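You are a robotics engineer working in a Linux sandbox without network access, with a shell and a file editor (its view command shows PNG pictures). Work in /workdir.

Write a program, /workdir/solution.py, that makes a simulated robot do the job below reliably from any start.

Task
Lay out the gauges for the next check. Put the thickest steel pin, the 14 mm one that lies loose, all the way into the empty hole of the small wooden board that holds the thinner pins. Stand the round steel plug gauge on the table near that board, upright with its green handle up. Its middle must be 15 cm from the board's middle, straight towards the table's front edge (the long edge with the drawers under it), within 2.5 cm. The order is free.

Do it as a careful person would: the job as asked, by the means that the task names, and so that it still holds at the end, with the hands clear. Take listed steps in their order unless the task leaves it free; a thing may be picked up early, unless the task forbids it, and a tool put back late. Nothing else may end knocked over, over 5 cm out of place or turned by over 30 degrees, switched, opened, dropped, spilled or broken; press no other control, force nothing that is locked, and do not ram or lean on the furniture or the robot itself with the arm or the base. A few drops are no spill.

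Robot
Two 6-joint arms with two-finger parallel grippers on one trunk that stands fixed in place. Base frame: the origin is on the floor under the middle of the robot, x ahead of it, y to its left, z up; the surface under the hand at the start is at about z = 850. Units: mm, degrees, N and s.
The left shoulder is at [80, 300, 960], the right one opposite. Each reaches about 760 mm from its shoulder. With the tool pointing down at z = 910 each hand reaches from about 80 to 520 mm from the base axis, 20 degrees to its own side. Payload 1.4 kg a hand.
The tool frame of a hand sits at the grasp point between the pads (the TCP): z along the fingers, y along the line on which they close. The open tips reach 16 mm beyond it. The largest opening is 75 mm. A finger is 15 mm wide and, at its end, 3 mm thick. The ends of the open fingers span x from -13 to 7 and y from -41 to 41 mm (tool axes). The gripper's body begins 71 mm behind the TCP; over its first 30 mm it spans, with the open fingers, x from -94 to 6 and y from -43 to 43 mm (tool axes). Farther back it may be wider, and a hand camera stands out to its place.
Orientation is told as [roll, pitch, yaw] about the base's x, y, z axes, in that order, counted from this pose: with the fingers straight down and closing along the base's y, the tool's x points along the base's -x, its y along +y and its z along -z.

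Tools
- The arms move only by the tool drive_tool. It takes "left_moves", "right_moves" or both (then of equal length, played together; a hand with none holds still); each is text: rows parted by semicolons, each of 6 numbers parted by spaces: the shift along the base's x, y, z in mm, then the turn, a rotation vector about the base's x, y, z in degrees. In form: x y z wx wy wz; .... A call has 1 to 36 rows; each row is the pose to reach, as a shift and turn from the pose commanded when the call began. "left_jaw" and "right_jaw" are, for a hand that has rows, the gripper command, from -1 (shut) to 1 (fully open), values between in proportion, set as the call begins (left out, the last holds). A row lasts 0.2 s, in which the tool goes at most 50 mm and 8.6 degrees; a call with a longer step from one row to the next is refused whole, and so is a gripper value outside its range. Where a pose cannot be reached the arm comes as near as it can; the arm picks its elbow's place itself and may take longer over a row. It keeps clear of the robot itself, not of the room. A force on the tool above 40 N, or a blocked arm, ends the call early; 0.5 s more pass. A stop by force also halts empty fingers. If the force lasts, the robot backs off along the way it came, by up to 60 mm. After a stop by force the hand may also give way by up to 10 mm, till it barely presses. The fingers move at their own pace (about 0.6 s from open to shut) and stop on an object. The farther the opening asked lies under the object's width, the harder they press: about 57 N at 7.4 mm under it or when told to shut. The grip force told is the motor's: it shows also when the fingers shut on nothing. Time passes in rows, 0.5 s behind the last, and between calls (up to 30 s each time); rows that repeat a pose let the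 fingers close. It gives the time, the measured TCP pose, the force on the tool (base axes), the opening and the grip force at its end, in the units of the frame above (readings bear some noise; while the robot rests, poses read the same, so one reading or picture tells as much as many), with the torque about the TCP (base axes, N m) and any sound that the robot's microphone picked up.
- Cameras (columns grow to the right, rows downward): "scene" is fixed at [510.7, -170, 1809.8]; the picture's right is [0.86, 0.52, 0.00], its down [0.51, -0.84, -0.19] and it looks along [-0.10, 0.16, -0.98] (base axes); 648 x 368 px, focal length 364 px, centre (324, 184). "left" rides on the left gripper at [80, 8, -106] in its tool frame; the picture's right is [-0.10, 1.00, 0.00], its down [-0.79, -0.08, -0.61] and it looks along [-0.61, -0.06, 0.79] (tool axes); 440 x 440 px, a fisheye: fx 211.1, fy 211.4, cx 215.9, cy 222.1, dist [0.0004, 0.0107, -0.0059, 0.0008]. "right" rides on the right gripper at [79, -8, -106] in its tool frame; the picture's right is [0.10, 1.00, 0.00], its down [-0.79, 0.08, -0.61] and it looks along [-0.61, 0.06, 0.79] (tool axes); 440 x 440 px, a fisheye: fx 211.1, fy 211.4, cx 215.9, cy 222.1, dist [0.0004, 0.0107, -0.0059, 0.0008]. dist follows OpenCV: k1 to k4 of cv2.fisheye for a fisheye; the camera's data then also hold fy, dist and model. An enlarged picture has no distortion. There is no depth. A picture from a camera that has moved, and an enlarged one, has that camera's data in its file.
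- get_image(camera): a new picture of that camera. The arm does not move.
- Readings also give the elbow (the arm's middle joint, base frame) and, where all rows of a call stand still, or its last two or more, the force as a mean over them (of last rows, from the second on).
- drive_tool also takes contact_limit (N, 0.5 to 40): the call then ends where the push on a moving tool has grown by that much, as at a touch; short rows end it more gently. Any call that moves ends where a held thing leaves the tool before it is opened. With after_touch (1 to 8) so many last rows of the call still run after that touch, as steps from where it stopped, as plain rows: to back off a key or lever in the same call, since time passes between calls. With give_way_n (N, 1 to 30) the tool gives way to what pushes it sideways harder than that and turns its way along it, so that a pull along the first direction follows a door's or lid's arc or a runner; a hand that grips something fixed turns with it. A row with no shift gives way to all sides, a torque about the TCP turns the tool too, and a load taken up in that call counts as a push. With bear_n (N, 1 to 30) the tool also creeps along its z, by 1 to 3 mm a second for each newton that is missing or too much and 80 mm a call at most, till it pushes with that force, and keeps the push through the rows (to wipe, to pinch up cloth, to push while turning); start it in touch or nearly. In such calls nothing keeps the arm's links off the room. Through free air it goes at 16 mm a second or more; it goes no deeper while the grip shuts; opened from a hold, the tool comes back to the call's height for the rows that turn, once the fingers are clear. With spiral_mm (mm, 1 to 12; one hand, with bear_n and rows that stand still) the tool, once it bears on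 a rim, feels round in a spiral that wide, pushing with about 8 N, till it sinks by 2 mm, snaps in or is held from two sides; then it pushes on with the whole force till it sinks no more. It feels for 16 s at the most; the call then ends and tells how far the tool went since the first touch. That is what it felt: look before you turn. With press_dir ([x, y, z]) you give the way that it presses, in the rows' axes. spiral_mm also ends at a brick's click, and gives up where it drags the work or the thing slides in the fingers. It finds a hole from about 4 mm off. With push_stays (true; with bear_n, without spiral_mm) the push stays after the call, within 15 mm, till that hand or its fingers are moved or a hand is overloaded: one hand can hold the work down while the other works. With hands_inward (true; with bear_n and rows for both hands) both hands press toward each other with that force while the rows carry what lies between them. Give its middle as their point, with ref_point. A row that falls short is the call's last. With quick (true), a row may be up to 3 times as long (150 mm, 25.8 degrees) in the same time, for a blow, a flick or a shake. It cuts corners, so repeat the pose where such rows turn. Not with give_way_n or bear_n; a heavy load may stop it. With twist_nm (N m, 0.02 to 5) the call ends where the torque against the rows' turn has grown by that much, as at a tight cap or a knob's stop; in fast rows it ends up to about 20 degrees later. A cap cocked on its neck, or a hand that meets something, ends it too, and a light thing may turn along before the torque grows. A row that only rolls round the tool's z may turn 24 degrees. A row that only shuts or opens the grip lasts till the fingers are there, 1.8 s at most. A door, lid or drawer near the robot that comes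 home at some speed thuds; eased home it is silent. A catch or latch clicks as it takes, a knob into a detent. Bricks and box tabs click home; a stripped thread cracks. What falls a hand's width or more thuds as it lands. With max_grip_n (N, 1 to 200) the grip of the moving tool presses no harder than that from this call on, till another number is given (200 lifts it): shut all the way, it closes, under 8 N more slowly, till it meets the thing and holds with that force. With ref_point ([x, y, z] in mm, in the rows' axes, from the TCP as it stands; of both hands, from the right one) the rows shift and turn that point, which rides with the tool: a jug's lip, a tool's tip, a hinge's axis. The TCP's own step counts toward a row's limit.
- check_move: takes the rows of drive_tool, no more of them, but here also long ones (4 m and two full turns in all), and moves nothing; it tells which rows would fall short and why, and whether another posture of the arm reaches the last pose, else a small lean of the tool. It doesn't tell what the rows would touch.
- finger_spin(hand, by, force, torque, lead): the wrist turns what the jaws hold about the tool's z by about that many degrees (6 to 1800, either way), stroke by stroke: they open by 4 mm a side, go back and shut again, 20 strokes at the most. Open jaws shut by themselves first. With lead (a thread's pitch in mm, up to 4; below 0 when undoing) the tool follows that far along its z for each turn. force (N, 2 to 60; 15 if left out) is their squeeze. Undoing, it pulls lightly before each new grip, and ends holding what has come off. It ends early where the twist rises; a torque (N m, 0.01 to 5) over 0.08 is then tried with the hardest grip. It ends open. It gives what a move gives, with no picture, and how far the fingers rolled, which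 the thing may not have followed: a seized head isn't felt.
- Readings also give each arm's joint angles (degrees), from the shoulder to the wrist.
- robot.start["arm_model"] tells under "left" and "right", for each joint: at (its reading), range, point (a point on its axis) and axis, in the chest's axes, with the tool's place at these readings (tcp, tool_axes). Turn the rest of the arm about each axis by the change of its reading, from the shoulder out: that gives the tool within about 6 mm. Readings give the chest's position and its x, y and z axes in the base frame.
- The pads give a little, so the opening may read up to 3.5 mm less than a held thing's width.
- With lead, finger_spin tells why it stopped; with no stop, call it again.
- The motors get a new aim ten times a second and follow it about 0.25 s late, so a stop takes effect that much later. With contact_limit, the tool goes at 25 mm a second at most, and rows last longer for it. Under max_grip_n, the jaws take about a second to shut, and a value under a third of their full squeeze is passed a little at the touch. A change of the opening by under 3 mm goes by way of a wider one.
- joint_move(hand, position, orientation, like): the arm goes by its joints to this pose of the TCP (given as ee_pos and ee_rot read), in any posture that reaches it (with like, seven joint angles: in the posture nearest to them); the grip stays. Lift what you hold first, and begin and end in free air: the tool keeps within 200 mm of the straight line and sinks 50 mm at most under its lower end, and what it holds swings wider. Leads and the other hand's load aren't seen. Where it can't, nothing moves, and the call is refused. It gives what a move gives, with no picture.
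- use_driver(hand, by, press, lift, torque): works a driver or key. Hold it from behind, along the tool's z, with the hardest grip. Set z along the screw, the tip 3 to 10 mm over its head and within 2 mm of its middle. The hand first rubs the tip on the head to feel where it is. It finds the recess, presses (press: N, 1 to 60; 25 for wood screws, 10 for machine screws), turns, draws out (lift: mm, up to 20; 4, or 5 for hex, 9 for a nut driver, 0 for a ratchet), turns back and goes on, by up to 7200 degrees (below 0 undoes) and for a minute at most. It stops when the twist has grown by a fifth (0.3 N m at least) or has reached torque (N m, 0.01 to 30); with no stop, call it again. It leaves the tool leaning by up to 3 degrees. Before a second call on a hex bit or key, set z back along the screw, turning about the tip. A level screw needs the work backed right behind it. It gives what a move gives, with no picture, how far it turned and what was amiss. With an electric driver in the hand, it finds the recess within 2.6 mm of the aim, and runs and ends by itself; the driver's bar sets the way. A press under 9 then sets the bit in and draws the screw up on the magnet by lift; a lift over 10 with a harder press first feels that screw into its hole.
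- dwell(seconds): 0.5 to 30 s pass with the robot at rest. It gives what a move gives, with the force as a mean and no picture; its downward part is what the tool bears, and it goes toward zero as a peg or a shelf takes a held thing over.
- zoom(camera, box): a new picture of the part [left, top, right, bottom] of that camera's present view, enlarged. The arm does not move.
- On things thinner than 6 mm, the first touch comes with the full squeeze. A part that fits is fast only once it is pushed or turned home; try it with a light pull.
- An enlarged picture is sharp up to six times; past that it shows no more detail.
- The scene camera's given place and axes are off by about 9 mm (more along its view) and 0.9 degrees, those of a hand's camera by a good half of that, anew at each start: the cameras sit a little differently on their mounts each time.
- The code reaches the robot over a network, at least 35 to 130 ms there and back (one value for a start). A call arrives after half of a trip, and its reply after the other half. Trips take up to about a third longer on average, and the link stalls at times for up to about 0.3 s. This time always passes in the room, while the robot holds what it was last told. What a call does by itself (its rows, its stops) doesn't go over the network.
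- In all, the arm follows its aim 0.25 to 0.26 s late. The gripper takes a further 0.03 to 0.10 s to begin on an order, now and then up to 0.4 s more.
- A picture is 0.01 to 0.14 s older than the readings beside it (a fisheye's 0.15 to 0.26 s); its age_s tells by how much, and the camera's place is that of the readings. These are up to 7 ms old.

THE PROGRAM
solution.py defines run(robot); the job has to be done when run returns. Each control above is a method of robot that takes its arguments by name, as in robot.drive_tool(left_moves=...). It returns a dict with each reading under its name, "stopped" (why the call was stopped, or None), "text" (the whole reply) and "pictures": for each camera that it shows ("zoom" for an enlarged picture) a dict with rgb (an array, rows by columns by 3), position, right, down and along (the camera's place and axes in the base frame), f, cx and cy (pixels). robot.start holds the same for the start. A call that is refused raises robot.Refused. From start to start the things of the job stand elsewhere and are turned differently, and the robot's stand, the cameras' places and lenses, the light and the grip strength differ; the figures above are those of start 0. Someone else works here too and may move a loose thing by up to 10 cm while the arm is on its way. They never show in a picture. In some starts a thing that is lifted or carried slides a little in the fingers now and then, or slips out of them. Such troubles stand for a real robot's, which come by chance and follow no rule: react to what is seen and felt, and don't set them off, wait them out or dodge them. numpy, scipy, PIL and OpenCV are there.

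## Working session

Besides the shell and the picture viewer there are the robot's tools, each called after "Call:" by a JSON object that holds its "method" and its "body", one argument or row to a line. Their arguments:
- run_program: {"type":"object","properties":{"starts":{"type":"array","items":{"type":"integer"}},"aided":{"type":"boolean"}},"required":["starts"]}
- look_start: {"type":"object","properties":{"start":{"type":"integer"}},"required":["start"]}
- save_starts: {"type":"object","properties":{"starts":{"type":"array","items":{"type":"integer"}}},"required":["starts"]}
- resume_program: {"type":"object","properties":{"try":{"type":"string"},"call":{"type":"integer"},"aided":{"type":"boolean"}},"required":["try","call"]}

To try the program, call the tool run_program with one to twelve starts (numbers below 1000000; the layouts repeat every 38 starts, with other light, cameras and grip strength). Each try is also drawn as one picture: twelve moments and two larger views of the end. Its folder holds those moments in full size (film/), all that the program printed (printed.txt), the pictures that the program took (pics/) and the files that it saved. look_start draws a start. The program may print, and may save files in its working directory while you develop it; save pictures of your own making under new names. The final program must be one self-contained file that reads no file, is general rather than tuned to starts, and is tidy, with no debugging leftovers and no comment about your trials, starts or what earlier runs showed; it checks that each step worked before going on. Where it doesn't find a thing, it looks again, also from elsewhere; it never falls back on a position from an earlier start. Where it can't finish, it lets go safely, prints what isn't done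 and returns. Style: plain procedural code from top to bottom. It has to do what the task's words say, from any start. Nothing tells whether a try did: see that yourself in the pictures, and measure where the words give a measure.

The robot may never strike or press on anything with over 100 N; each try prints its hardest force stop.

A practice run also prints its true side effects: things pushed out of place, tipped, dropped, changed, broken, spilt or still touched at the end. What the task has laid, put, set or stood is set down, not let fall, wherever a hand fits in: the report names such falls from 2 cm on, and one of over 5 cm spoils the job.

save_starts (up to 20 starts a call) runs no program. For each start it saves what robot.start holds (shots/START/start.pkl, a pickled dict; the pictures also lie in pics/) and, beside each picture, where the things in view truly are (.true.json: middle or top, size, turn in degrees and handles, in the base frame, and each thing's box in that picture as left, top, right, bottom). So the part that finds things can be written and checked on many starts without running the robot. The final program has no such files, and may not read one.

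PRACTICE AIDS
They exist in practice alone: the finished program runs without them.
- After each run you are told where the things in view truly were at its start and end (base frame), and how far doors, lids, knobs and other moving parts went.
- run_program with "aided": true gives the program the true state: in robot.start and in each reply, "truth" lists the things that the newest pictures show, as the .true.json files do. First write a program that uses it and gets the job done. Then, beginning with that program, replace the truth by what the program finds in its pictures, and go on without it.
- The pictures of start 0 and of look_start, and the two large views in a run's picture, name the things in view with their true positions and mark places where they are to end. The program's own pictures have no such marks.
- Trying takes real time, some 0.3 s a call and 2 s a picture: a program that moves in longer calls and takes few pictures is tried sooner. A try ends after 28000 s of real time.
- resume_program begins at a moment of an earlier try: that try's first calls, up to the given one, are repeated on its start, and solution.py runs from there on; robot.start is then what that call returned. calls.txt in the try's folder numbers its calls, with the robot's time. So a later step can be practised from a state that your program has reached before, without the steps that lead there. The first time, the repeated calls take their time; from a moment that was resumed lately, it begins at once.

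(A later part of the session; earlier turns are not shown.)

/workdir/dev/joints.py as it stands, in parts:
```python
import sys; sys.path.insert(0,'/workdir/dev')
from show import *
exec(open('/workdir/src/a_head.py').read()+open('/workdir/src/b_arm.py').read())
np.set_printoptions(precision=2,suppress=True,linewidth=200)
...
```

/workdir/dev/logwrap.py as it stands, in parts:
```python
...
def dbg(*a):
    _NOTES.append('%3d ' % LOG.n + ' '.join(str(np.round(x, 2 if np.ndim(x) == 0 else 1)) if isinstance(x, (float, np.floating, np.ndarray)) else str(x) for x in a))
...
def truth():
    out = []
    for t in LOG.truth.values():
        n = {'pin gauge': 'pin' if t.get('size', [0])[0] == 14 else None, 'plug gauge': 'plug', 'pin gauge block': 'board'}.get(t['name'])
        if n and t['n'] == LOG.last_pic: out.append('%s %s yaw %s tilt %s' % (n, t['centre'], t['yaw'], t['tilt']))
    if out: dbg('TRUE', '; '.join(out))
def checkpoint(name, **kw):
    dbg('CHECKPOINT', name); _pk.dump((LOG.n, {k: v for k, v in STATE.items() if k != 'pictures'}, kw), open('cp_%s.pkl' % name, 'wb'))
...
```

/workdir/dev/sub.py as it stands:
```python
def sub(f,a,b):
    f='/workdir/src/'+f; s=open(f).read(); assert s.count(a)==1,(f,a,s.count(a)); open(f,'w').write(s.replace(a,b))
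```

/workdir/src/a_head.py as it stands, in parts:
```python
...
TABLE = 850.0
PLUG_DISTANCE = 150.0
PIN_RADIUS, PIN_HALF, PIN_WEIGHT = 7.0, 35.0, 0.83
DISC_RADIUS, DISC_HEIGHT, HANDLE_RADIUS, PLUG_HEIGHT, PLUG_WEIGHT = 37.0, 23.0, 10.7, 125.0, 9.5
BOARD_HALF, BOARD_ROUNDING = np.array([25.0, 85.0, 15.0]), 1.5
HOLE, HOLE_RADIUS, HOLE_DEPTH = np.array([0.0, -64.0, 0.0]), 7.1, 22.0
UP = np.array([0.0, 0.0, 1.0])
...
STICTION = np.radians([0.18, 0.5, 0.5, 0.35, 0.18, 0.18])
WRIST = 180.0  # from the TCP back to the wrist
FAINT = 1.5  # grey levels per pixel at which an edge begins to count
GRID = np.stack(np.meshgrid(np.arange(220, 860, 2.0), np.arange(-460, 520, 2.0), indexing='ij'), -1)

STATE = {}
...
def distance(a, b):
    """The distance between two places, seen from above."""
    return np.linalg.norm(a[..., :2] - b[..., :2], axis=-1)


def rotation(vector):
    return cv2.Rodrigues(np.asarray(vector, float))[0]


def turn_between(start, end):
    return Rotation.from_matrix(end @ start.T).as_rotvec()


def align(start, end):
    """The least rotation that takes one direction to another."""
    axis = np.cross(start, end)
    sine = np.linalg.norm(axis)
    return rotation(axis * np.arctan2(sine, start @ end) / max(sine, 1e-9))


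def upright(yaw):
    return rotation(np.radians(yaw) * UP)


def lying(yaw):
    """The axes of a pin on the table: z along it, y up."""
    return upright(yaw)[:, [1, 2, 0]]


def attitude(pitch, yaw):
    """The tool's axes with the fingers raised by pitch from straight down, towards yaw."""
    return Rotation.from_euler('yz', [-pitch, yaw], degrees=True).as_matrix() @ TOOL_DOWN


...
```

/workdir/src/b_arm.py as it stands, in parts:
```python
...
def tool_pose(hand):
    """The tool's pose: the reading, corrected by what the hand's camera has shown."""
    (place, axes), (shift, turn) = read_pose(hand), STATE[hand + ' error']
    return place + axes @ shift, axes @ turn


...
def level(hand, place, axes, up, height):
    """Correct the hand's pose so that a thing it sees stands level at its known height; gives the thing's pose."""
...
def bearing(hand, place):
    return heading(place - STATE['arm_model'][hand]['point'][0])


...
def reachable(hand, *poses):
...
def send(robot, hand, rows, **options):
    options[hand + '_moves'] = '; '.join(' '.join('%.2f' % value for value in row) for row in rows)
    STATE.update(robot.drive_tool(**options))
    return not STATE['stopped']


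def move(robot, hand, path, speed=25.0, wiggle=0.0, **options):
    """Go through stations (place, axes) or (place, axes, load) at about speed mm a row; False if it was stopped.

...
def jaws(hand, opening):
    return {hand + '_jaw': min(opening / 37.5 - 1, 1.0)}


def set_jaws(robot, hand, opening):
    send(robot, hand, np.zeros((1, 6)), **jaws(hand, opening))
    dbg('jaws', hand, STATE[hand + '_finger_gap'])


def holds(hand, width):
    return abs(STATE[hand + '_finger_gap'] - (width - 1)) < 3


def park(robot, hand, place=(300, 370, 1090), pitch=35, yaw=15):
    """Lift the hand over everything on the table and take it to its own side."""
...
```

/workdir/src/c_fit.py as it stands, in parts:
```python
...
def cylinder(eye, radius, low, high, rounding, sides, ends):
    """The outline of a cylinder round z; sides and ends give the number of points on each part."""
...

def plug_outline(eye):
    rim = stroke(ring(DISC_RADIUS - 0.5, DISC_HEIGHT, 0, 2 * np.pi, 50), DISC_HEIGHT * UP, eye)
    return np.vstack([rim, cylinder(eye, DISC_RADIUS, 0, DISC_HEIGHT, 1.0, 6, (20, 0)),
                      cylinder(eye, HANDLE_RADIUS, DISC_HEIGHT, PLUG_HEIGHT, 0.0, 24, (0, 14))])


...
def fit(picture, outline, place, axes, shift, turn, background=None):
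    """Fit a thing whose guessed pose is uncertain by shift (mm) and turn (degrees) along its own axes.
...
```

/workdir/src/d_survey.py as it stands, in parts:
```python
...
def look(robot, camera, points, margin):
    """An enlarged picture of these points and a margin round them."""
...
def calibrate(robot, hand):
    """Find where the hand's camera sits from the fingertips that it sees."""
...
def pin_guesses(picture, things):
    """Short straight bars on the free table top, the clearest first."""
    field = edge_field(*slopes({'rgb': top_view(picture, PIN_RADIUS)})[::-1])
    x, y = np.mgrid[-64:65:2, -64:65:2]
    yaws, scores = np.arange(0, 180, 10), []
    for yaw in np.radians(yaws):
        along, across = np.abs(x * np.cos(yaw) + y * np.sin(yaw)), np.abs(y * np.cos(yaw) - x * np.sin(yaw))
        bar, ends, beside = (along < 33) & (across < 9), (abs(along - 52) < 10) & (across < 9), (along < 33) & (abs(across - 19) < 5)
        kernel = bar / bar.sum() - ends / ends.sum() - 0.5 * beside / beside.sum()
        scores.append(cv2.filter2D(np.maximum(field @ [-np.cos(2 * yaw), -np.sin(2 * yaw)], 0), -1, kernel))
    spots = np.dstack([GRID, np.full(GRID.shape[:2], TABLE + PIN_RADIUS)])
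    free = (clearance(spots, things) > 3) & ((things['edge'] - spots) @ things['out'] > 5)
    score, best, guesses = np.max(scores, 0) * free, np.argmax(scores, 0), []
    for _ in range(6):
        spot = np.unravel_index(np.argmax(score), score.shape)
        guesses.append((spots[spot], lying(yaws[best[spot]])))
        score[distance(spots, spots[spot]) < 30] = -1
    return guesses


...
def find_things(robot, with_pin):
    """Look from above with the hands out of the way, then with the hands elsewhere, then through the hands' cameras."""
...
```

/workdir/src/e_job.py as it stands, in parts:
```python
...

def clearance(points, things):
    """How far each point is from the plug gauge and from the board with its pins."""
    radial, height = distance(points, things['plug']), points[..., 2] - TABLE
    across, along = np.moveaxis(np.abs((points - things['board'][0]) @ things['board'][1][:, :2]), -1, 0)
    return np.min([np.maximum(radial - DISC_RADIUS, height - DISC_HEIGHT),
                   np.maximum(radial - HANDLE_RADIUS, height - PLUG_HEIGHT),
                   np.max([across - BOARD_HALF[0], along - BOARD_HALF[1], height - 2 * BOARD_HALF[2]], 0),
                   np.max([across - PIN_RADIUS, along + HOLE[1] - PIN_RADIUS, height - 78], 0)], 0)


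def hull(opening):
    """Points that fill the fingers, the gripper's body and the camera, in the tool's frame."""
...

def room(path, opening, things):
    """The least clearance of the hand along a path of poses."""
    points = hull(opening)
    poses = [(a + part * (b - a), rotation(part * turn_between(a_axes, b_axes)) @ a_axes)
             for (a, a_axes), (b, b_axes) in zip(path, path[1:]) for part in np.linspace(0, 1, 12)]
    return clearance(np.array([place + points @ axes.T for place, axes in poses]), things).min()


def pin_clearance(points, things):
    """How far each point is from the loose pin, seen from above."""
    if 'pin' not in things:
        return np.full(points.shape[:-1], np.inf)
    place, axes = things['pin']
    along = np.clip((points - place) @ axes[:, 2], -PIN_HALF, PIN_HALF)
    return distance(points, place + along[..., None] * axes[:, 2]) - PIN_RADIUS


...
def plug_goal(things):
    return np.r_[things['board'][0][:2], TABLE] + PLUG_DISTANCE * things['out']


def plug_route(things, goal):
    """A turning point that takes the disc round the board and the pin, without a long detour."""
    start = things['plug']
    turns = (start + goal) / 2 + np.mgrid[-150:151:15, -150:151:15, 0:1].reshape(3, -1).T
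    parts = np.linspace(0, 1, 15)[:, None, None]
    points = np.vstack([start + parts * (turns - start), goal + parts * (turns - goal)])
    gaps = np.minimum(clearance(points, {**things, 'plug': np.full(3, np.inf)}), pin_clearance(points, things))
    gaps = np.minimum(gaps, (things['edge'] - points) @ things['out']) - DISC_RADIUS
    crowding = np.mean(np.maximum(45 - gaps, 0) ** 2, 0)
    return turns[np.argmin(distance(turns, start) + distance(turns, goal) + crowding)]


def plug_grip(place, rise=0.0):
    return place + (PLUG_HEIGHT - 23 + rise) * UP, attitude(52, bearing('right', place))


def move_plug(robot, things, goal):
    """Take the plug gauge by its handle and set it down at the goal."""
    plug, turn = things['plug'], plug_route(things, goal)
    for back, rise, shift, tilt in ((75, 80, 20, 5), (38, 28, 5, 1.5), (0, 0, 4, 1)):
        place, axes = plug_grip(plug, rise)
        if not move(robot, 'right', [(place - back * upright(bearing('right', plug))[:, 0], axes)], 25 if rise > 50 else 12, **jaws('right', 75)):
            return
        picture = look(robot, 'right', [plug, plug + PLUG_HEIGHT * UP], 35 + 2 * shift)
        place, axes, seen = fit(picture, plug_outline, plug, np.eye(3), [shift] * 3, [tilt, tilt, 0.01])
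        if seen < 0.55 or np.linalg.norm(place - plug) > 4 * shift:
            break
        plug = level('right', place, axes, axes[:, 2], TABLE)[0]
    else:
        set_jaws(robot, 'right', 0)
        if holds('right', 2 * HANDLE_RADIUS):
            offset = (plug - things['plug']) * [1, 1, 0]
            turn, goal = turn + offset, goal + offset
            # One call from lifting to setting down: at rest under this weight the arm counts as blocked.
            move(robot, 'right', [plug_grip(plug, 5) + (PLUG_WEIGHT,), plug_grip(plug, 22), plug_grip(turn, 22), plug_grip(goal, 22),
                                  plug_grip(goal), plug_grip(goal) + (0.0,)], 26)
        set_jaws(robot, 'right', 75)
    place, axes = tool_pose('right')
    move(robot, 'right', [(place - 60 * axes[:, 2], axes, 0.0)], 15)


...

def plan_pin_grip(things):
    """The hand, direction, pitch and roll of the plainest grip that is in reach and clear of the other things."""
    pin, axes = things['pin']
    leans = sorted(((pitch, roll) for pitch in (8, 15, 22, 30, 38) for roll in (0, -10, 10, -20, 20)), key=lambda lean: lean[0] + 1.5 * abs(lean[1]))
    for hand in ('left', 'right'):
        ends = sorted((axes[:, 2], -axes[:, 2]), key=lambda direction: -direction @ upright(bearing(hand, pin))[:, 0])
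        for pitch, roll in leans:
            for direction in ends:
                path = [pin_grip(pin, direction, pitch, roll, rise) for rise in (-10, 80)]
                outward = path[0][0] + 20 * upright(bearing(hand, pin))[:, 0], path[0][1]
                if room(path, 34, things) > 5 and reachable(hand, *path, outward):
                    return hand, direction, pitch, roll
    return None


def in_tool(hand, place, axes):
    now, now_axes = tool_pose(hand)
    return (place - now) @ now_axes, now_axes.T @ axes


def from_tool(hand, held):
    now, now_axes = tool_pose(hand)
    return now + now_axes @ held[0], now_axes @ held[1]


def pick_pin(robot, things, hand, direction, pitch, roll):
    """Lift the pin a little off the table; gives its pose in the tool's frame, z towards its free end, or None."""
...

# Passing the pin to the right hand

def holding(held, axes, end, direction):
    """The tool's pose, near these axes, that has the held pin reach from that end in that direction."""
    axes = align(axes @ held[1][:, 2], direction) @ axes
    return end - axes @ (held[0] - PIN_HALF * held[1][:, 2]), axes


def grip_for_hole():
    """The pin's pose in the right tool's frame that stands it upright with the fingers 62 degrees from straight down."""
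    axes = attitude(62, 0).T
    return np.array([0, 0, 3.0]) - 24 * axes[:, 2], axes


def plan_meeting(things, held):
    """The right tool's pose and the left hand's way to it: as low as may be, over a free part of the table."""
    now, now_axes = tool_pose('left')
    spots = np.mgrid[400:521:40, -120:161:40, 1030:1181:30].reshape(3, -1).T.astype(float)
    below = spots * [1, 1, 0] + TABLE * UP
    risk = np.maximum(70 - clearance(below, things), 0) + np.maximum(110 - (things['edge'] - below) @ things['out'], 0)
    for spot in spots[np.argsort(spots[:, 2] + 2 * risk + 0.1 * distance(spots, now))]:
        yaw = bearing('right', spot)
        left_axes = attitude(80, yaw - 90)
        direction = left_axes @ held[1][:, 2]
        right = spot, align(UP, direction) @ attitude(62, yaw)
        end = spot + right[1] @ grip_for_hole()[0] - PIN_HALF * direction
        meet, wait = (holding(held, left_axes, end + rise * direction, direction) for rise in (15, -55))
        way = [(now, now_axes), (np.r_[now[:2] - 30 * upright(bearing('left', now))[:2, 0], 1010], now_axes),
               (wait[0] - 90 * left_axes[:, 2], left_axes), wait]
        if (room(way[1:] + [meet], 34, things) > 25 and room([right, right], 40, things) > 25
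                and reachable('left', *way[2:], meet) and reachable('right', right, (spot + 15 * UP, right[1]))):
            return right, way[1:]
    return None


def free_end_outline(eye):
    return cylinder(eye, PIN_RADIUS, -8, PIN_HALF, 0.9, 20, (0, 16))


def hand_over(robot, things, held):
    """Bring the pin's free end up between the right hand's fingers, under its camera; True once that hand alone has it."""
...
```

```bash
cd /workdir; cp -r src src_v1; cat > /tmp/ed.py <<'E'
import sys; sys.path.insert(0,'/workdir/dev')
from sub import sub
sub('a_head.py',"PLUG_DISTANCE = 150.0\n","PLUG_DISTANCE, PLUG_SLACK = 150.0, 12.0\n")
sub('a_head.py',"WRIST = 180.0  # from the TCP back to the wrist\n","WRIST = 180.0  # from the TCP back to the wrist\nHOLE_PITCH = 65.0  # degrees between straight down and the fingers that hold the pin upright\n")
sub('b_arm.py',"""    STATE.update(robot.drive_tool(**options))
    return""","""    try:
        STATE.update(robot.drive_tool(**options))
    except robot.Refused:
        dbg('REFUSED')
        return False
    return""")
sub('e_job.py','''def clearance(points, things):
    """How far each point is from the plug gauge and from the board with its pins."""
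    radial, height = distance(points, things['plug']), points[..., 2] - TABLE
    across, along = np.moveaxis(np.abs((points - things['board'][0]) @ things['board'][1][:, :2]), -1, 0)
    return np.min([np.maximum(radial - DISC_RADIUS, height - DISC_HEIGHT),
                   np.maximum(radial - HANDLE_RADIUS, height - PLUG_HEIGHT),
                   np.max([across - BOARD_HALF[0], along - BOARD_HALF[1], height - 2 * BOARD_HALF[2]], 0),
                   np.max([across - PIN_RADIUS, along + HOLE[1] - PIN_RADIUS, height - 78], 0)], 0)
''','''def plug_clearance(points, things):
    radial, height = distance(points, things['plug']), points[..., 2] - TABLE
    return np.minimum(np.maximum(radial - DISC_RADIUS, height - DISC_HEIGHT), np.maximum(radial - HANDLE_RADIUS, height - PLUG_HEIGHT))


def board_clearance(points, things):
    """How far each point is from the board and the row of pins in it."""
    across, along, height = np.moveaxis((points - things['board'][0]) @ things['board'][1], -1, 0)
    return np.minimum(np.max([abs(across) - BOARD_HALF[0], abs(along) - BOARD_HALF[1], height], 0),
                      np.max([abs(across) - PIN_RADIUS, abs(along) + HOLE[1] - PIN_RADIUS, height - 2 * PIN_HALF + HOLE_DEPTH], 0))


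def pin_clearance(points, things):
    """How far each point is from the loose pin, seen from above."""
    if 'pin' not in things:
        return np.full(points.shape[:-1], np.inf)
    place, axes = things['pin']
    along = np.clip((points - place) @ axes[:, 2], -PIN_HALF, PIN_HALF)
    return distance(points, place + along[..., None] * axes[:, 2]) - PIN_RADIUS


def edge_clearance(points, things):
    return (things['edge'] - points) @ things['out']


def clearance(points, things):
    return np.minimum(plug_clearance(points, things), board_clearance(points, things))
''')
sub('e_job.py','''def room(path, opening, things):
    """The least clearance of the hand along a path of poses."""
    points = hull(opening)
    poses = [(a + part * (b - a), rotation(part * turn_between(a_axes, b_axes)) @ a_axes)
             for (a, a_axes), (b, b_axes) in zip(path, path[1:]) for part in np.linspace(0, 1, 12)]
    return clearance(np.array([place + points @ axes.T for place, axes in poses]), things).min()


def pin_clearance(points, things):
    """How far each point is from the loose pin, seen from above."""
    if 'pin' not in things:
        return np.full(points.shape[:-1], np.inf)
    place, axes = things['pin']
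    along = np.clip((points - place) @ axes[:, 2], -PIN_HALF, PIN_HALF)
    return distance(points, place + along[..., None] * axes[:, 2]) - PIN_RADIUS
''','''def swept(path, opening):
    """The points that the hand passes along a path of poses."""
    points = hull(opening)
    poses = path[:1] + [(a + part * (b - a), rotation(part * turn_between(a_axes, b_axes)) @ a_axes)
                        for (a, a_axes), (b, b_axes) in zip(path, path[1:]) for part in np.arange(1, 12) / 11]
    return np.vstack([place + points @ axes.T for place, axes in poses])


def room(path, opening, things):
    return clearance(swept(path, opening), things).min()
''')
sub('e_job.py','''    gaps = np.minimum(clearance(points, {**things, 'plug': np.full(3, np.inf)}), pin_clearance(points, things))
    gaps = np.minimum(gaps, (things['edge'] - points) @ things['out']) - DISC_RADIUS
''','''    gaps = np.min([gap(points, things) for gap in (board_clearance, pin_clearance, edge_clearance)], 0) - DISC_RADIUS
''')
sub('e_job.py','''            move(robot, 'right', [plug_grip(plug, 5) + (PLUG_WEIGHT,), plug_grip(plug, 22), plug_grip(turn, 22), plug_grip(goal, 22),
                                  plug_grip(goal), plug_grip(goal) + (0.0,)], 26)
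''','''            if not move(robot, 'right', [plug_grip(plug, 5) + (PLUG_WEIGHT,), plug_grip(plug, 22), plug_grip(turn, 22),
                                         plug_grip(goal, 22), plug_grip(goal), plug_grip(goal) + (0.0,)], 26) and holds('right', 2 * HANDLE_RADIUS):
                move(robot, 'right', [plug_grip(np.r_[tool_pose('right')[0][:2], TABLE], -10)], 10)
''')
sub('e_job.py',"np.maximum(110 - (things['edge'] - below) @ things['out'], 0)","np.maximum(110 - edge_clearance(below, things), 0)")
sub('d_survey.py',"((things['edge'] - spots) @ things['out'] > 5)","(edge_clearance(spots, things) > 5)")
sub('e_job.py','''    """The pin's pose in the right tool's frame that stands it upright with the fingers 62 degrees from straight down."""
    axes = attitude(62, 0).T''','''    """The pose in the right tool's frame of a pin that is held near its top, ready for the hole."""
    axes = attitude(HOLE_PITCH, 0).T''')
sub('e_job.py',"attitude(62, yaw)","attitude(HOLE_PITCH, yaw)")
sub('e_job.py',"room([right, right], 40, things)","room([right], 40, things)")
sub('e_job.py','''def free_end_outline(eye):
    return cylinder(eye, PIN_RADIUS, -8, PIN_HALF, 0.9, 20, (0, 16))


''','')
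sub('e_job.py',"free_end_outline","pin_top_outline")
sub('c_fit.py','''def plug_outline(eye):''','''def pin_top_outline(eye):
    return cylinder(eye, PIN_RADIUS, -8, PIN_HALF, 0.9, 20, (0, 16))


def plug_outline(eye):''')
sub('e_job.py','''def holding(held, axes, end, direction):
    """The tool's pose, near these axes, that has the held pin reach from that end in that direction."""
    axes = align(axes @ held[1][:, 2], direction) @ axes
    return end - axes @ (held[0] - PIN_HALF * held[1][:, 2]), axes


''','')
sub('e_job.py','''# Passing the pin to the right hand
''','''def holding(held, axes, end, direction):
    """The tool's pose, near these axes, that has the held pin reach from that end in that direction."""
    axes = align(axes @ held[1][:, 2], direction) @ axes
    return end - axes @ (held[0] - PIN_HALF * held[1][:, 2]), axes


def plan_laying(things, hand, held):
    """The tool's pose that lays the held pin on a free spot from which the left hand can take it, or None."""
    spots = plug_goal(things) + np.mgrid[-45:46:30, 0:181:30, 0:1].reshape(3, -1).T
    free = np.minimum(clearance(spots, things), edge_clearance(spots, things))
    for spot in spots[np.argsort(-np.minimum(free, 90) + 0.05 * distance(spots, tool_pose(hand)[0]))]:
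        for yaw in bearing(hand, spot) + np.array([0, 40, -40, 80, -80, 120, -120]):
            pin = spot + PIN_RADIUS * UP, lying(yaw)
            place, axes = holding(held, attitude(0, yaw), pin[0] - PIN_HALF * pin[1][:, 2], pin[1][:, 2])
            place = place + max(TABLE - swept([(place, axes)], 14)[:, 2].min(), 0) * UP
            path = [(place, axes), (place + 60 * UP, axes)]
            if room(path, 34, things) > 20 and reachable(hand, *path) and plan_pin_grip({**things, 'pin': pin}, ('left',)):
                return place, axes
    return None


def lay_pin(robot, things, hand, held):
    """Put the held pin back on the table."""
    park(robot, 'right' if hand == 'left' else 'left')
    pose = plan_laying(things, hand, held)
    if pose:
        (now, now_axes), (place, axes) = tool_pose(hand), pose
        move(robot, hand, [(now + max(1060 - now[2], 0) * UP, now_axes), (np.r_[place[:2], 1040], axes), (place + 30 * UP, axes)], 20)
        move(robot, hand, [(place - 12 * UP, axes, 0.0)], 5)
        set_jaws(robot, hand, 34)
        move(robot, hand, [(place + 70 * UP, axes)], 10)


# Passing the pin to the right hand
''')
sub('e_job.py',"def plan_pin_grip(things):","def plan_pin_grip(things, hands=('left', 'right')):")
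sub('e_job.py',"""    for hand in ('left', 'right'):
        ends =""","""    for hand in hands:
        ends =""")
E
python3 /tmp/ed.py
cat > src/f_insert.py <<'E'


# Putting the pin into the hole

def hole_in(board):
    return board[0] + board[1] @ HOLE


def over_hole(held, board, ahead, rise, lean):
    """The right tool's pose with the pin's tip that far beyond and above the hole, its top leaning towards the robot."""
    yaw = bearing('right', hole_in(board))
    tip = hole_in(board) + upright(yaw) @ [ahead, 0, rise]
    return holding(held, attitude(HOLE_PITCH, yaw), tip, upright(yaw) @ [-np.sin(np.radians(lean)), 0, np.cos(np.radians(lean))])


def tip_height(held, board):
    pin, axes = from_tool('right', held)
    dbg('tip-hole', (pin - PIN_HALF * axes[:, 2] - hole_in(board)) @ upright(bearing('right', hole_in(board))), 'lean', np.degrees(axes[:, 2] - UP) @ upright(bearing('right', hole_in(board))), 'held', held[0])
    return (pin - PIN_HALF * axes[:, 2] - hole_in(board))[2]


def see_board(robot, board, shift, turn):
    """The board's pose as the right hand sees it, with that hand levelled on it, or None."""
    corners = [board[0] + board[1] @ (BOARD_HALF * [x, y, z]) for x in (-1, 1) for y in (-1, 1) for z in (-2, 0)]
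    place, axes, seen = fit(look(robot, 'right', corners, 6 + 2 * shift), board_outline, *board, [shift] * 3, [turn] * 3)
    truth()
    return level('right', place, axes, axes[:, 2], TABLE + 2 * BOARD_HALF[2]) if seen > 0.55 else None


def see_pin(robot, held, outline, shift, turn):
    """The pose in the right tool's frame of the pin between its fingers, or None."""
    pin, axes = from_tool('right', held)
    picture = look(robot, 'right', [pin + PIN_HALF * axes[:, 2], pin - PIN_HALF * axes[:, 2]], 10 + 2 * shift)
    pin, axes, seen = fit(picture, outline, pin, axes, shift * np.array([1, 0.5, 1]), [1, turn, 0.01])
    return in_tool('right', pin, axes) if seen > 0.45 else None


def hover(robot, held, board, ahead, rise, shift, turn):
    """Hold the pin over the hole and look at both anew; gives their poses, or None."""
    if move(robot, 'right', [over_hole(held, board, ahead, rise, 8) + (PIN_WEIGHT,)], 20 if rise > 50 else 10) and holds('right', 2 * PIN_RADIUS):
        board, held = see_board(robot, board, shift, turn), see_pin(robot, held, pin_outline, 4, 4)
        if board and held:
            tip_height(held, board)
            return held, board
    return None


def seat_pin(robot, held, board):
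    """Push the pin home and let go of it; gives how deep it then stands."""
    for beyond, wiggle in ((0, 0.7), (4, 1.2), (8, 1.8)):
        move(robot, 'right', [over_hole(held, board, 0, -HOLE_DEPTH - beyond, 0)], 3, wiggle, **jaws('right', 0))
        tip_height(held, board)
        set_jaws(robot, 'right', 26)
        held = see_pin(robot, held, pin_top_outline, 3, 3) or held
        board = see_board(robot, board, 4, 2) or board
        depth = -tip_height(held, board)
        if depth > HOLE_DEPTH - 2.5:
            break
    place, axes = tool_pose('right')
    move(robot, 'right', [(place - 30 * axes[:, 2], axes, 0.0), (place - 50 * axes[:, 2] + 70 * UP, axes)], 10)
    return depth


def insert_pin(robot, things):
    """Bring the pin from the right hand into the hole; gives how deep it stands there, or None if it didn't go in."""
    held, board, (place, axes) = grip_for_hole(), things['board'], tool_pose('right')
    move(robot, 'right', [(place + 50 * UP, axes), over_hole(held, board, -70, 140, 8)])
    found = hover(robot, held, board, -40, 85, 16, 4) or hover(robot, held, board, -80, 120, 30, 6)
    checkpoint('hole', found=found, things=things)
    for _ in range(5):
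        found = found and hover(robot, *found, 3, 13, 4, 2)
        if not found:
            break
        held, board = found
        hand = swept([over_hole(held, board, 0, 0, 13), over_hole(held, board, 0, -HOLE_DEPTH, 0)], 26)
        if hand[:, 2].min() < TABLE + 3 or plug_clearance(hand + things['board'][0] - board[0], things).min() < 15:
            break
        # The leaning pin is drawn back over the hole, swaying, till its low edge drops in; then it is raised upright.
        move(robot, 'right', [over_hole(held, board, 5, 8, 13), over_hole(held, board, 5, 0, 12), over_hole(held, board, 5, 0, 12) + (-0.7,)], 5)
        gap = np.clip(tip_height(held, board) - 1, 0, 8)
        if gap:
            move(robot, 'right', [over_hole(held, board, 5, -gap, 12)], 2)
            tip_height(held, board)
        move(robot, 'right', [over_hole(held, board, -4, -1 - gap, 6)], 0.6, 1.5)
        tip_height(held, board)
        move(robot, 'right', [over_hole(held, board, -1, -7 - gap, 0)], 2, 0.7)
        held = holds('right', 2 * PIN_RADIUS) and see_pin(robot, held, pin_top_outline, 2, 2)
        if held and tip_height(held, board) < -3:
            return seat_pin(robot, held, board)
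        move(robot, 'right', [over_hole(*found, 0, 0, 0) + (PIN_WEIGHT,), over_hole(*found, 0, 25, 4)], 6)
    return None


# The job

def place_pin(robot, things):
    """Take the loose pin to the hole; gives how deep it stands there, or None if it is loose again."""
    grip = plan_pin_grip(things)
    dbg('grip', grip)
    held = grip and pick_pin(robot, things, *grip)
    if not held:
        return None
    hand = grip[0]
    if hand == 'left' and hand_over(robot, things, held):
        hand, held, depth = 'right', grip_for_hole(), insert_pin(robot, things)
        if depth is not None:
            return depth
    if holds(hand, 2 * PIN_RADIUS):
        lay_pin(robot, things, hand, held)
    return None


def plug_spot(things):
    """Where the plug gauge is to stand next: at its goal, or aside while it would keep the hand from the pin there."""
    goal, plug = plug_goal(things), things['plug']
    if 'pin' not in things:
        return goal
    spots = goal, goal + 240 * np.cross(UP, things['out'])
    if any(distance(plug, spot) < PLUG_SLACK for spot in spots) and plan_pin_grip(things):
        return plug
    for spot in spots:
        if distance(plug, spot) > PLUG_SLACK and pin_clearance(spot, things) > DISC_RADIUS + 10 and plan_pin_grip({**things, 'plug': spot}):
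            return spot
    return plug


def run(robot):
    STATE.clear()
    STATE.update(robot.start, lenses=robot.start['pictures'])
    for hand in ('left', 'right'):
        STATE.update({hand + ' load': 0.0, hand + ' lead': np.zeros(6), hand + ' error': (np.zeros(3), np.eye(3))})
        calibrate(robot, hand)
    depth, plug_placed = None, False
    for rounds_left in range(14, -1, -1):
        things = (depth is None and rounds_left > 3 and find_things(robot, True)) or find_things(robot, False)
        plug_placed = things and distance(things['plug'], plug_goal(things)) < PLUG_SLACK
        if not things or not rounds_left or (plug_placed and 'pin' not in things):
            break
        spot = plug_spot(things)
        dbg('ROUND', rounds_left, 'plug off', things['plug'] - plug_goal(things), 'spot', spot)
        if distance(things['plug'], spot) >= PLUG_SLACK:
            move_plug(robot, things, spot)
        else:
            depth = place_pin(robot, things)
    dbg('END', depth, things and things['plug'] - plug_goal(things))
    if depth is None or depth < HOLE_DEPTH - 2.5:
        print('Not done: the 14 mm pin is not all the way in its hole.')
    if not plug_placed:
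        print('Not done: the plug gauge does not stand 15 cm in front of the board.')
E
dev/build.sh
```

```text
976 solution.py
```

Call:
{"method": "run_program", "body": {
  "starts": [0,11,14,3],
  "aided": true
}}

```text
start 0: the program ran to its end; ended at 310 s after 223 calls; force stops 0; side effects: none; picture: runs/016_start0/film.png
truly, at the start (base frame, mm): pin gauge middle [435.0, 150.0, 857.0], turned -90.0 degrees; 14 mm hole top [630.0, -34.0, 858.0], turned -90.0 degrees; plug gauge middle [583.0, -250.0, 912.0], turned 21.0 degrees; loading table top [690.0, 271.0, 850.0], turned -90.0 degrees; tool holder middle [380.0, -505.0, 937.0], turned -90.0 degrees; tool holder rack middle [485.0, -505.0, 881.0], turned 0.0 degrees; tool holder middle [520.0, -505.0, 945.0], turned -90.0 degrees; tool holder middle [590.0, -505.0, 949.0], turned -90.0 degrees; right table drawer middle [482.0, -60.0, 726.0], slid to 0.0 (shut 0.0, open 320.0); pin gauge middle [630.0, 94.0, 893.0], turned -90.0 degrees; pin gauge middle [630.0, 62.0, 893.0], turned -90.0 degrees; left table drawer middle [482.0, 590.0, 726.0], slid to 0.0 (shut 0.0, open 320.0); pin gauge middle [630.0, 30.0, 893.0], turned -90.0 degrees; pin gauge block middle [630.0, 30.0, 865.0], turned -90.0 degrees; pin gauge middle [630.0, -2.0, 893.0], turned -90.0 degrees; bronze sleeve middle [825.0, -350.0, 877.0], turned -70.0 degrees
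truly, at the end (base frame, mm): pin gauge middle [627.0, -34.0, 893.0], turned 84.0 degrees; 14 mm hole top [627.0, -34.0, 858.0], turned -91.0 degrees; plug gauge middle [475.0, 31.0, 912.0], turned 60.0 degrees; loading table top [690.0, 271.0, 850.0], turned -90.0 degrees; tool holder middle [380.0, -505.0, 937.0], turned -90.0 degrees; tool holder middle [520.0, -505.0, 945.0], turned -90.0 degrees; tool holder rack middle [485.0, -505.0, 881.0], turned 0.0 degrees; tool holder middle [590.0, -505.0, 949.0], turned -90.0 degrees
truly, parts that move: right table drawer slides from 0 (shut) to 320 (open) mm: 0 at the start, 0 to 0 on the way, 0 at the end; left table drawer slides from 0 (shut) to 320 (open) mm: 0 at the start, 0 to 0 on the way, 0 at the end; cycle start button slides from 0 (shut) to 4 (open) mm: -0 at the start, -0 to -0 on the way, -0 at the end

start 11: the program ran to its end; ended at 179 s after 114 calls; force stops 0; side effects: none; picture: runs/016_start11/film.png
truly, at the start (base frame, mm): pin gauge middle [385.0, 100.0, 857.0], turned -90.0 degrees; 14 mm hole top [580.0, -84.0, 858.0], turned -90.0 degrees; plug gauge middle [447.0, -268.0, 912.0], turned -97.0 degrees; loading table top [640.0, 221.0, 850.0], turned -90.0 degrees; tool holder middle [330.0, -555.0, 937.0], turned -90.0 degrees; right table drawer middle [432.0, -110.0, 726.0], slid to 0.0 (shut 0.0, open 320.0); tool holder rack middle [435.0, -555.0, 881.0], turned 0.0 degrees; left table drawer middle [432.0, 540.0, 726.0], slid to 0.0 (shut 0.0, open 320.0); tool holder middle [470.0, -555.0, 945.0], turned -90.0 degrees; pin gauge middle [580.0, 44.0, 893.0], turned -90.0 degrees; pin gauge middle [580.0, 12.0, 893.0], turned -90.0 degrees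; tool holder middle [540.0, -555.0, 949.0], turned -90.0 degrees; pin gauge middle [580.0, -20.0, 893.0], turned -90.0 degrees; pin gauge block middle [580.0, -20.0, 865.0], turned -90.0 degrees; pin gauge middle [580.0, -52.0, 893.0], turned -90.0 degrees; parts tray middle [687.0, 575.0, 867.0], turned -90.0 degrees
truly, at the end (base frame, mm): pin gauge middle [578.0, -84.0, 893.0], turned -152.0 degrees; 14 mm hole top [578.0, -84.0, 858.0], turned -91.0 degrees; plug gauge middle [429.0, -20.0, 912.0], turned -52.0 degrees; loading table top [640.0, 221.0, 850.0], turned -90.0 degrees; tool holder middle [330.0, -555.0, 937.0], turned -90.0 degrees; tool holder middle [470.0, -555.0, 945.0], turned -90.0 degrees; tool holder rack middle [435.0, -555.0, 881.0], turned 0.0 degrees; tool holder middle [540.0, -555.0, 949.0], turned -90.0 degrees; pin gauge middle [579.0, -52.0, 893.0], turned -91.0 degrees
truly, parts that move: right table drawer slides from 0 (shut) to 320 (open) mm: 0 at the start, 0 to 0 on the way, 0 at the end; left table drawer slides from 0 (shut) to 320 (open) mm: 0 at the start, 0 to 0 on the way, 0 at the end

start 14: the program ran to its end; ended at 152 s after 90 calls; force stops 0; side effects: none; picture: runs/016_start14/film.png
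truly, at the start (base frame, mm): pin gauge middle [485.0, 200.0, 857.0], turned -90.0 degrees; 14 mm hole top [680.0, 16.0, 858.0], turned -90.0 degrees; plug gauge middle [658.0, -86.0, 912.0], turned -53.0 degrees; loading table top [740.0, 321.0, 850.0], turned -90.0 degrees; tool holder middle [430.0, -455.0, 937.0], turned -90.0 degrees; tool holder rack middle [535.0, -455.0, 881.0], turned 0.0 degrees; tool holder middle [570.0, -455.0, 945.0], turned -90.0 degrees; tool holder middle [640.0, -455.0, 949.0], turned -90.0 degrees; pin gauge middle [680.0, 144.0, 893.0], turned -90.0 degrees; pin gauge middle [680.0, 112.0, 893.0], turned -90.0 degrees; right table drawer middle [532.0, -10.0, 726.0], slid to 0.0 (shut 0.0, open 320.0); pin gauge middle [680.0, 80.0, 893.0], turned -90.0 degrees; pin gauge block middle [680.0, 80.0, 865.0], turned -90.0 degrees; pin gauge middle [680.0, 48.0, 893.0], turned -90.0 degrees; left table drawer middle [532.0, 640.0, 726.0], slid to 0.0 (shut 0.0, open 320.0)
truly, at the end (base frame, mm): pin gauge middle [678.0, 17.0, 893.0], turned -160.0 degrees; 14 mm hole top [678.0, 17.0, 858.0], turned -91.0 degrees; plug gauge middle [531.0, 81.0, 912.0], turned -27.0 degrees; loading table top [740.0, 321.0, 850.0], turned -90.0 degrees; tool holder middle [430.0, -455.0, 937.0], turned -90.0 degrees; tool holder middle [570.0, -455.0, 945.0], turned -90.0 degrees; tool holder rack middle [535.0, -455.0, 881.0], turned 0.0 degrees; tool holder middle [640.0, -455.0, 949.0], turned -90.0 degrees
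truly, parts that move: right table drawer slides from 0 (shut) to 320 (open) mm: 0 at the start, 0 to 0 on the way, 0 at the end; left table drawer slides from 0 (shut) to 320 (open) mm: 0 at the start, 0 to 0 on the way, 0 at the end; cycle start button slides from 0 (shut) to 4 (open) mm: -0 at the start, -0 to -0 on the way, -0 at the end

start 3: the program ran to its end; ended at 181 s after 112 calls; force stops 0; side effects: none; picture: runs/016_start3/film.png
truly, at the start (base frame, mm): pin gauge middle [435.0, 200.0, 857.0], turned -90.0 degrees; 14 mm hole top [630.0, 16.0, 858.0], turned -90.0 degrees; plug gauge middle [540.0, -11.0, 912.0], turned 6.0 degrees; loading table top [690.0, 321.0, 850.0], turned -90.0 degrees; tool holder middle [380.0, -455.0, 937.0], turned -90.0 degrees; tool holder rack middle [485.0, -455.0, 881.0], turned 0.0 degrees; tool holder middle [520.0, -455.0, 945.0], turned -90.0 degrees; tool holder middle [590.0, -455.0, 949.0], turned -90.0 degrees; pin gauge middle [630.0, 144.0, 893.0], turned -90.0 degrees; pin gauge middle [630.0, 112.0, 893.0], turned -90.0 degrees; pin gauge middle [630.0, 80.0, 893.0], turned -90.0 degrees; pin gauge block middle [630.0, 80.0, 865.0], turned -90.0 degrees; pin gauge middle [630.0, 48.0, 893.0], turned -90.0 degrees; right table drawer middle [482.0, -10.0, 726.0], slid to 0.0 (shut 0.0, open 320.0); left table drawer middle [482.0, 640.0, 726.0], slid to 0.0 (shut 0.0, open 320.0); bronze sleeve middle [825.0, -300.0, 877.0], turned -70.0 degrees
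truly, at the end (base frame, mm): pin gauge middle [628.0, 15.0, 893.0], turned -144.0 degrees; 14 mm hole top [628.0, 15.0, 858.0], turned -91.0 degrees; plug gauge middle [476.0, 81.0, 912.0], turned 18.0 degrees; loading table top [690.0, 321.0, 850.0], turned -90.0 degrees; tool holder middle [380.0, -455.0, 937.0], turned -90.0 degrees; tool holder middle [520.0, -455.0, 945.0], turned -90.0 degrees; tool holder rack middle [485.0, -455.0, 881.0], turned 0.0 degrees; tool holder middle [590.0, -455.0, 949.0], turned -90.0 degrees
truly, parts that move: right table drawer slides from 0 (shut) to 320 (open) mm: 0 at the start, 0 to 0 on the way, 0 at the end; left table drawer slides from 0 (shut) to 320 (open) mm: 0 at the start, 0 to 0 on the way, 0 at the end
```

```bash
cd /workdir; grep -v " fit \| level \|TRUE" runs/016_start0/notes.txt | cut -c1-150
```

```text
  5 move left [ 300.  370. 1090.] miss [ 0.8 -0.3 -1. ] [ 0.1  0.2 -0.5]
  6 move right [ 300. -370. 1090.] miss [ 0.8 -0.7 -0.6] [-0.  -0.1 -0. ]
 16 move left [ 220.  480. 1160.] miss [ 0.  -0.6  0.9] [-0.  -0.2 -0.1]
 17 move right [ 220. -480. 1160.] miss [-1.1  1.   1.1] [-0.1 -0.1  0. ]
 27 move left [ 330.  130. 1110.] miss [-22.2  15.2  -6.7] [3.8 6.1 0.1]
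 28 move right [ 300. -370. 1090.] miss [-0.1 -1.1  2.8] [-0.2 -0.4 -0.6]
 35 move left [ 300.  370. 1090.] miss [ 0.2  0.3 -0.6] [-0.2 -0.  -0. ]
 36 move right [ 330. -130. 1110.] miss [-24.4 -13.9  -4.7] [-3.6  6.   0.2]
 41 move right [ 300. -370. 1090.] miss [-1.2 -3.6 -0.4] [-0.1  0.3 -0.3]
 44 ROUND 14 plug off [ 102.6 -281.1    0.9] spot [494.7  21.9 850. ]
 45 move right [ 522.5 -264.9 1032.9] miss [-0.4  0.9 -0.2] [-0.  -0.2  0.3]
 48 move right [ 551. -251.  980.] miss [-0.7  1.2  0.3] [ 0.  -0.   0.2]
 51 move right [ 590.4 -246.   952. ] miss [ 0.  -0.2 -0.7] [ 0.1  0.2 -0.1]
 54 jaws right 20.3
 55 move right [486.6  35.9 952. ] miss [ 3.5  0.  -2.8] [ 0.1 -0.2 -0.8]
 56 jaws right 74.5
 57 move right [446.6   5.6 992.3] miss [-2.8 -1.5  6.1] [ 0.2  0.3 -0.3]
 58 move right [ 300. -370. 1090.] miss [2.9 0.5 2.2] [-0.1 -0.8 -0.4]
 68 move left [ 220.  480. 1160.] miss [-1.8  0.  -0.1] [-0.3  0.   0.1]
 69 move right [ 220. -480. 1160.] miss [ 0.1  2.2 -0.2] [-0.2 -0.4 -0.3]
 79 REACH left hand out of reach, approached as far as the arm can: row 11 (row 11: joint 4 at its end (1 is at the shoulder); short by 17.0 mm and 3.
 79 move left [ 330.  130. 1110.] miss [  50.7 -168.9  -29.2] [ -0.6  14.  -35.8]
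 80 move right [ 300. -370. 1090.] miss [ 1.7 -0.3  2.7] [-0.5 -0.7 -0.2]
 87 move left [ 300.  370. 1090.] miss [ 2.5 -2.4  3.2] [ 0. -0. -1.]
 88 move right [ 330. -130. 1110.] miss [-28.5 -17.4  -8.2] [-4.4  7.3  0.6]
 98 ROUND 13 plug off [-5.8  0.6 -0.4] spot [482.9  30.1 849.6]
 98 grip ('left', array([ 1.  , -0.08,  0.03]), 38, 0)
 99 move left [ 579.1  449.5 1026.8] miss [-1.  -2.9 -2.8] [ 0.   0.5 -0.3]
100 move left [637.1 465.  937.5] miss [0.6 0.6 9. ] [ 0.3 -0.7  0.2]
103 move left [ 300.  370. 1090.] miss [2.2 0.4 8. ] [-0.1 -1.1  0.2]
104 move right [ 300. -370. 1090.] miss [-0.7 -2.4 -1.6] [ 0.2  0.1 -0.2]
114 move left [ 220.  480. 1160.] miss [-0.5 -0.5 -1.8] [-0.3  0.1 -0.2]
115 move right [ 220. -480. 1160.] miss [-1.4  4.   2.4] [-0.4 -0.1  0.4]
125 REACH left hand out of reach, approached as far as the arm can: row 8 (row 8: joint 4 at its end (1 is at the shoulder); short by 13.0 mm and 2.0 
125 move left [ 330.  130. 1110.] miss [  81.6 -235.4  -38.7] [ -2.6  17.3 -48.4]
126 move right [ 300. -370. 1090.] miss [0.6 0.5 3. ] [-0.2 -0.9 -0.6]
131 move left [ 300.  370. 1090.] miss [ 1.  -0.4  3.3] [-0.1 -0.5 -1.2]
132 move right [ 330. -130. 1110.] miss [-31.  -18.8  -6.3] [-4.4  7.2  0.2]
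140 ROUND 12 plug off [-5.   2.1 -0.9] spot [482.8  30.7 849.1]
140 grip ('left', array([ 1.  , -0.07,  0.03]), 38, 0)
141 move left [ 573.5  450.  1026.9] miss [ 0.5 -0.3 -1.4] [-0.   0.4 -0. ]
142 move left [631.4 465.7 937.5] miss [-0.3  0.3 -3.4] [0.1 0.2 0.3]
145 STOPPED stopped in row 28 (left hand): the arm was blocked; the commanded pose is now the measured one
146 STOPPED stopped in row 11 (left hand): the arm was blocked; the commanded pose is now the measured one
150 ROUND 11 plug off [-5.5 -0.9  2.8] spot [489.3  22.3 852.8]
150 grip ('left', array([1.  , 0.01, 0.  ]), 8, 0)
151 move left [ 368.7  163.4 1036.6] miss [-51.9 -27.3 171.3] [-2.1 -7.6 -1.6]
152 move left [424.2 140.7 946.6] miss [85.1 35.5 32.9] [  4.6 -22.2  -0.2]
155 REACH left hand out of reach, approached as far as the arm can: row 14 (row 14: joint 4 at its end (1 is at the shoulder); short by 12.0 mm and 1.
155 move left [ 300.  370. 1090.] miss [-45.4 206.5  33.2] [ 11.1 -27.8  12.8]
156 move right [ 300. -370. 1090.] miss [ 0.6 -0.7  0.8] [-0.1 -0.4 -0. ]
161 ROUND 10 plug off [-5.4 -0.9  2.5] spot [489.3  22.2 852.5]
161 grip ('left', array([ 0.97,  0.24, -0.  ]), 22, -10)
162 move left [ 377.9   85.5 1037.4] miss [ 2.9 -0.7 -2.6] [-0.1 -0.5  0.2]
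163 move left [429.2  54.4 947.4] miss [0.  0.8 3. ] [-0.1 -0.2 -0.3]
166 move left [421.2  76.5 894.6] miss [-0.3 -0.9  1.8] [-0.2 -0.4 -0.2]
169 move left [425.2  74.2 866.6] miss [ 0.3  0.8 -3.8] [0.  0.5 0.4]
172 jaws left 12.9
173 move left [424.4  74.2 904.1] miss [0.3 0.1 0.6] [-0.1  0.1  0.2]
174 move left [365.5 268.2 962.9] miss [-0.2  0.  -0. ] [ 0.5 -0.3  0.1]
175 move right [ 480.  160. 1030.] miss [-0.3  2.3 -1.5] [-0.1  0.4  0.5]
178 move left [432.1 206.7 948.7] miss [0.3 1.3 0.8] [ 0.1 -0.1  0.5]
180 offset [ -3.9   9.6 -45.9] [-0.6  0.4  0.4]
181 move left [448.1 194.7 960.5] miss [-0.8  0.4  1.3] [-0.4  0.  -0.1]
183 offset [  0.1  -1.4 -25.7] [-0.8 -0.7  0. ]
184 move left [458.3 185.2 981.3] miss [-1.  -0.3 -1.4] [-0.  -0.1 -0.1]
186 offset [ 3.1 -0.9  2.6] [ 0.4  0.2 -0.1]
187 move left [455.6 184.8 981.1] miss [-0.8 -0.6  1.9] [ 0.2 -0.4 -0.2]
189 offset [ 2.3 -1.3 -0.9] [ 0.2 -0.5 -0.3]
190 move left [454.7 184.3 980.6] miss [-1.1 -0.3 -1.6] [ 0.   0.2 -0.1]
192 offset [1.5 0.7 1.6] [0.2 0.3 0. ]
193 jaws right 12.9
194 jaws left 33.9
195 move left [ 383.4  251.2 1001.9] miss [-0.7  0.8 -2.8] [ 0.1  0.4 -0.2]
196 move left [ 300.  370. 1090.] miss [-0.1 -0.9  0.5] [-0.  -0.2  0.2]
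197 move right [ 570.5  -74.9 1080.2] miss [-0.  -0.2 11. ] [ 0.3 -1.2  0.2]
198 move right [ 597.9  -62.7 1025.2] miss [1.4 1.2 0.7] [ 0.3 -0.1  0.3]
202 tip-hole [-38.3 -13.   83.6] lean [-8.9  0.9 -0.7] held [22.6  0.2 11.3]
202 CHECKPOINT hole
203 move right [630.4 -35.5 952.7] miss [-0.3 -0.1 -0.4] [ 0.1  0.  -0.3]
207 tip-hole [ 4.  -3.4 13.4] lean [-9.   0.4 -0.7] held [22.5  0.2 11.7]
208 move right [627.8 -33.7 939. ] miss [-0.6 -0.1  0.4] [-0.  -0.1 -0.1]
208 tip-hole [ 5.5 -0.1 -0.4] lean [-11.8  -0.1  -1.2] held [22.5  0.2 11.7]
209 move right [625.3 -34.9 939. ] miss [-0.6  0.1  2.1] [-0.1  0.1  0.4]
209 tip-hole [-3.4 -0.4 -3.1] lean [-6.1  0.  -0.3] held [22.5  0.2 11.7]
210 move right [633.7 -30.9 933.4] miss [2.  0.6 2. ] [ 0.2 -0.1  0.6]
212 tip-hole [-4.1  0.2 -9.3] lean [ 0. -0. -0.] held [23.3  0.2 11. ]
213 move right [635.5 -30.  918.7] miss [2.3 0.5 0.4] [ 0.4 -0.6  0.3]
213 tip-hole [ -3.1   0.4 -22.4] lean [ 0.7  0.1 -0. ] held [23.3  0.2 11. ]
214 jaws right 25.7
218 tip-hole [ -1.7  -0.2 -22. ] lean [ 2.1  0.1 -0. ] held [20.8 -0.  11.2]
219 move right [ 592.3  -48.9 1010. ] miss [-2.4 -0.8  3.8] [-0.  -0.1 -0.1]
220 move right [ 300. -370. 1090.] miss [ 1.6 -1.7 -9.1] [0.4 1.2 0.1]
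223 END 22.04 [-3.7 -0.1  2.8]
```

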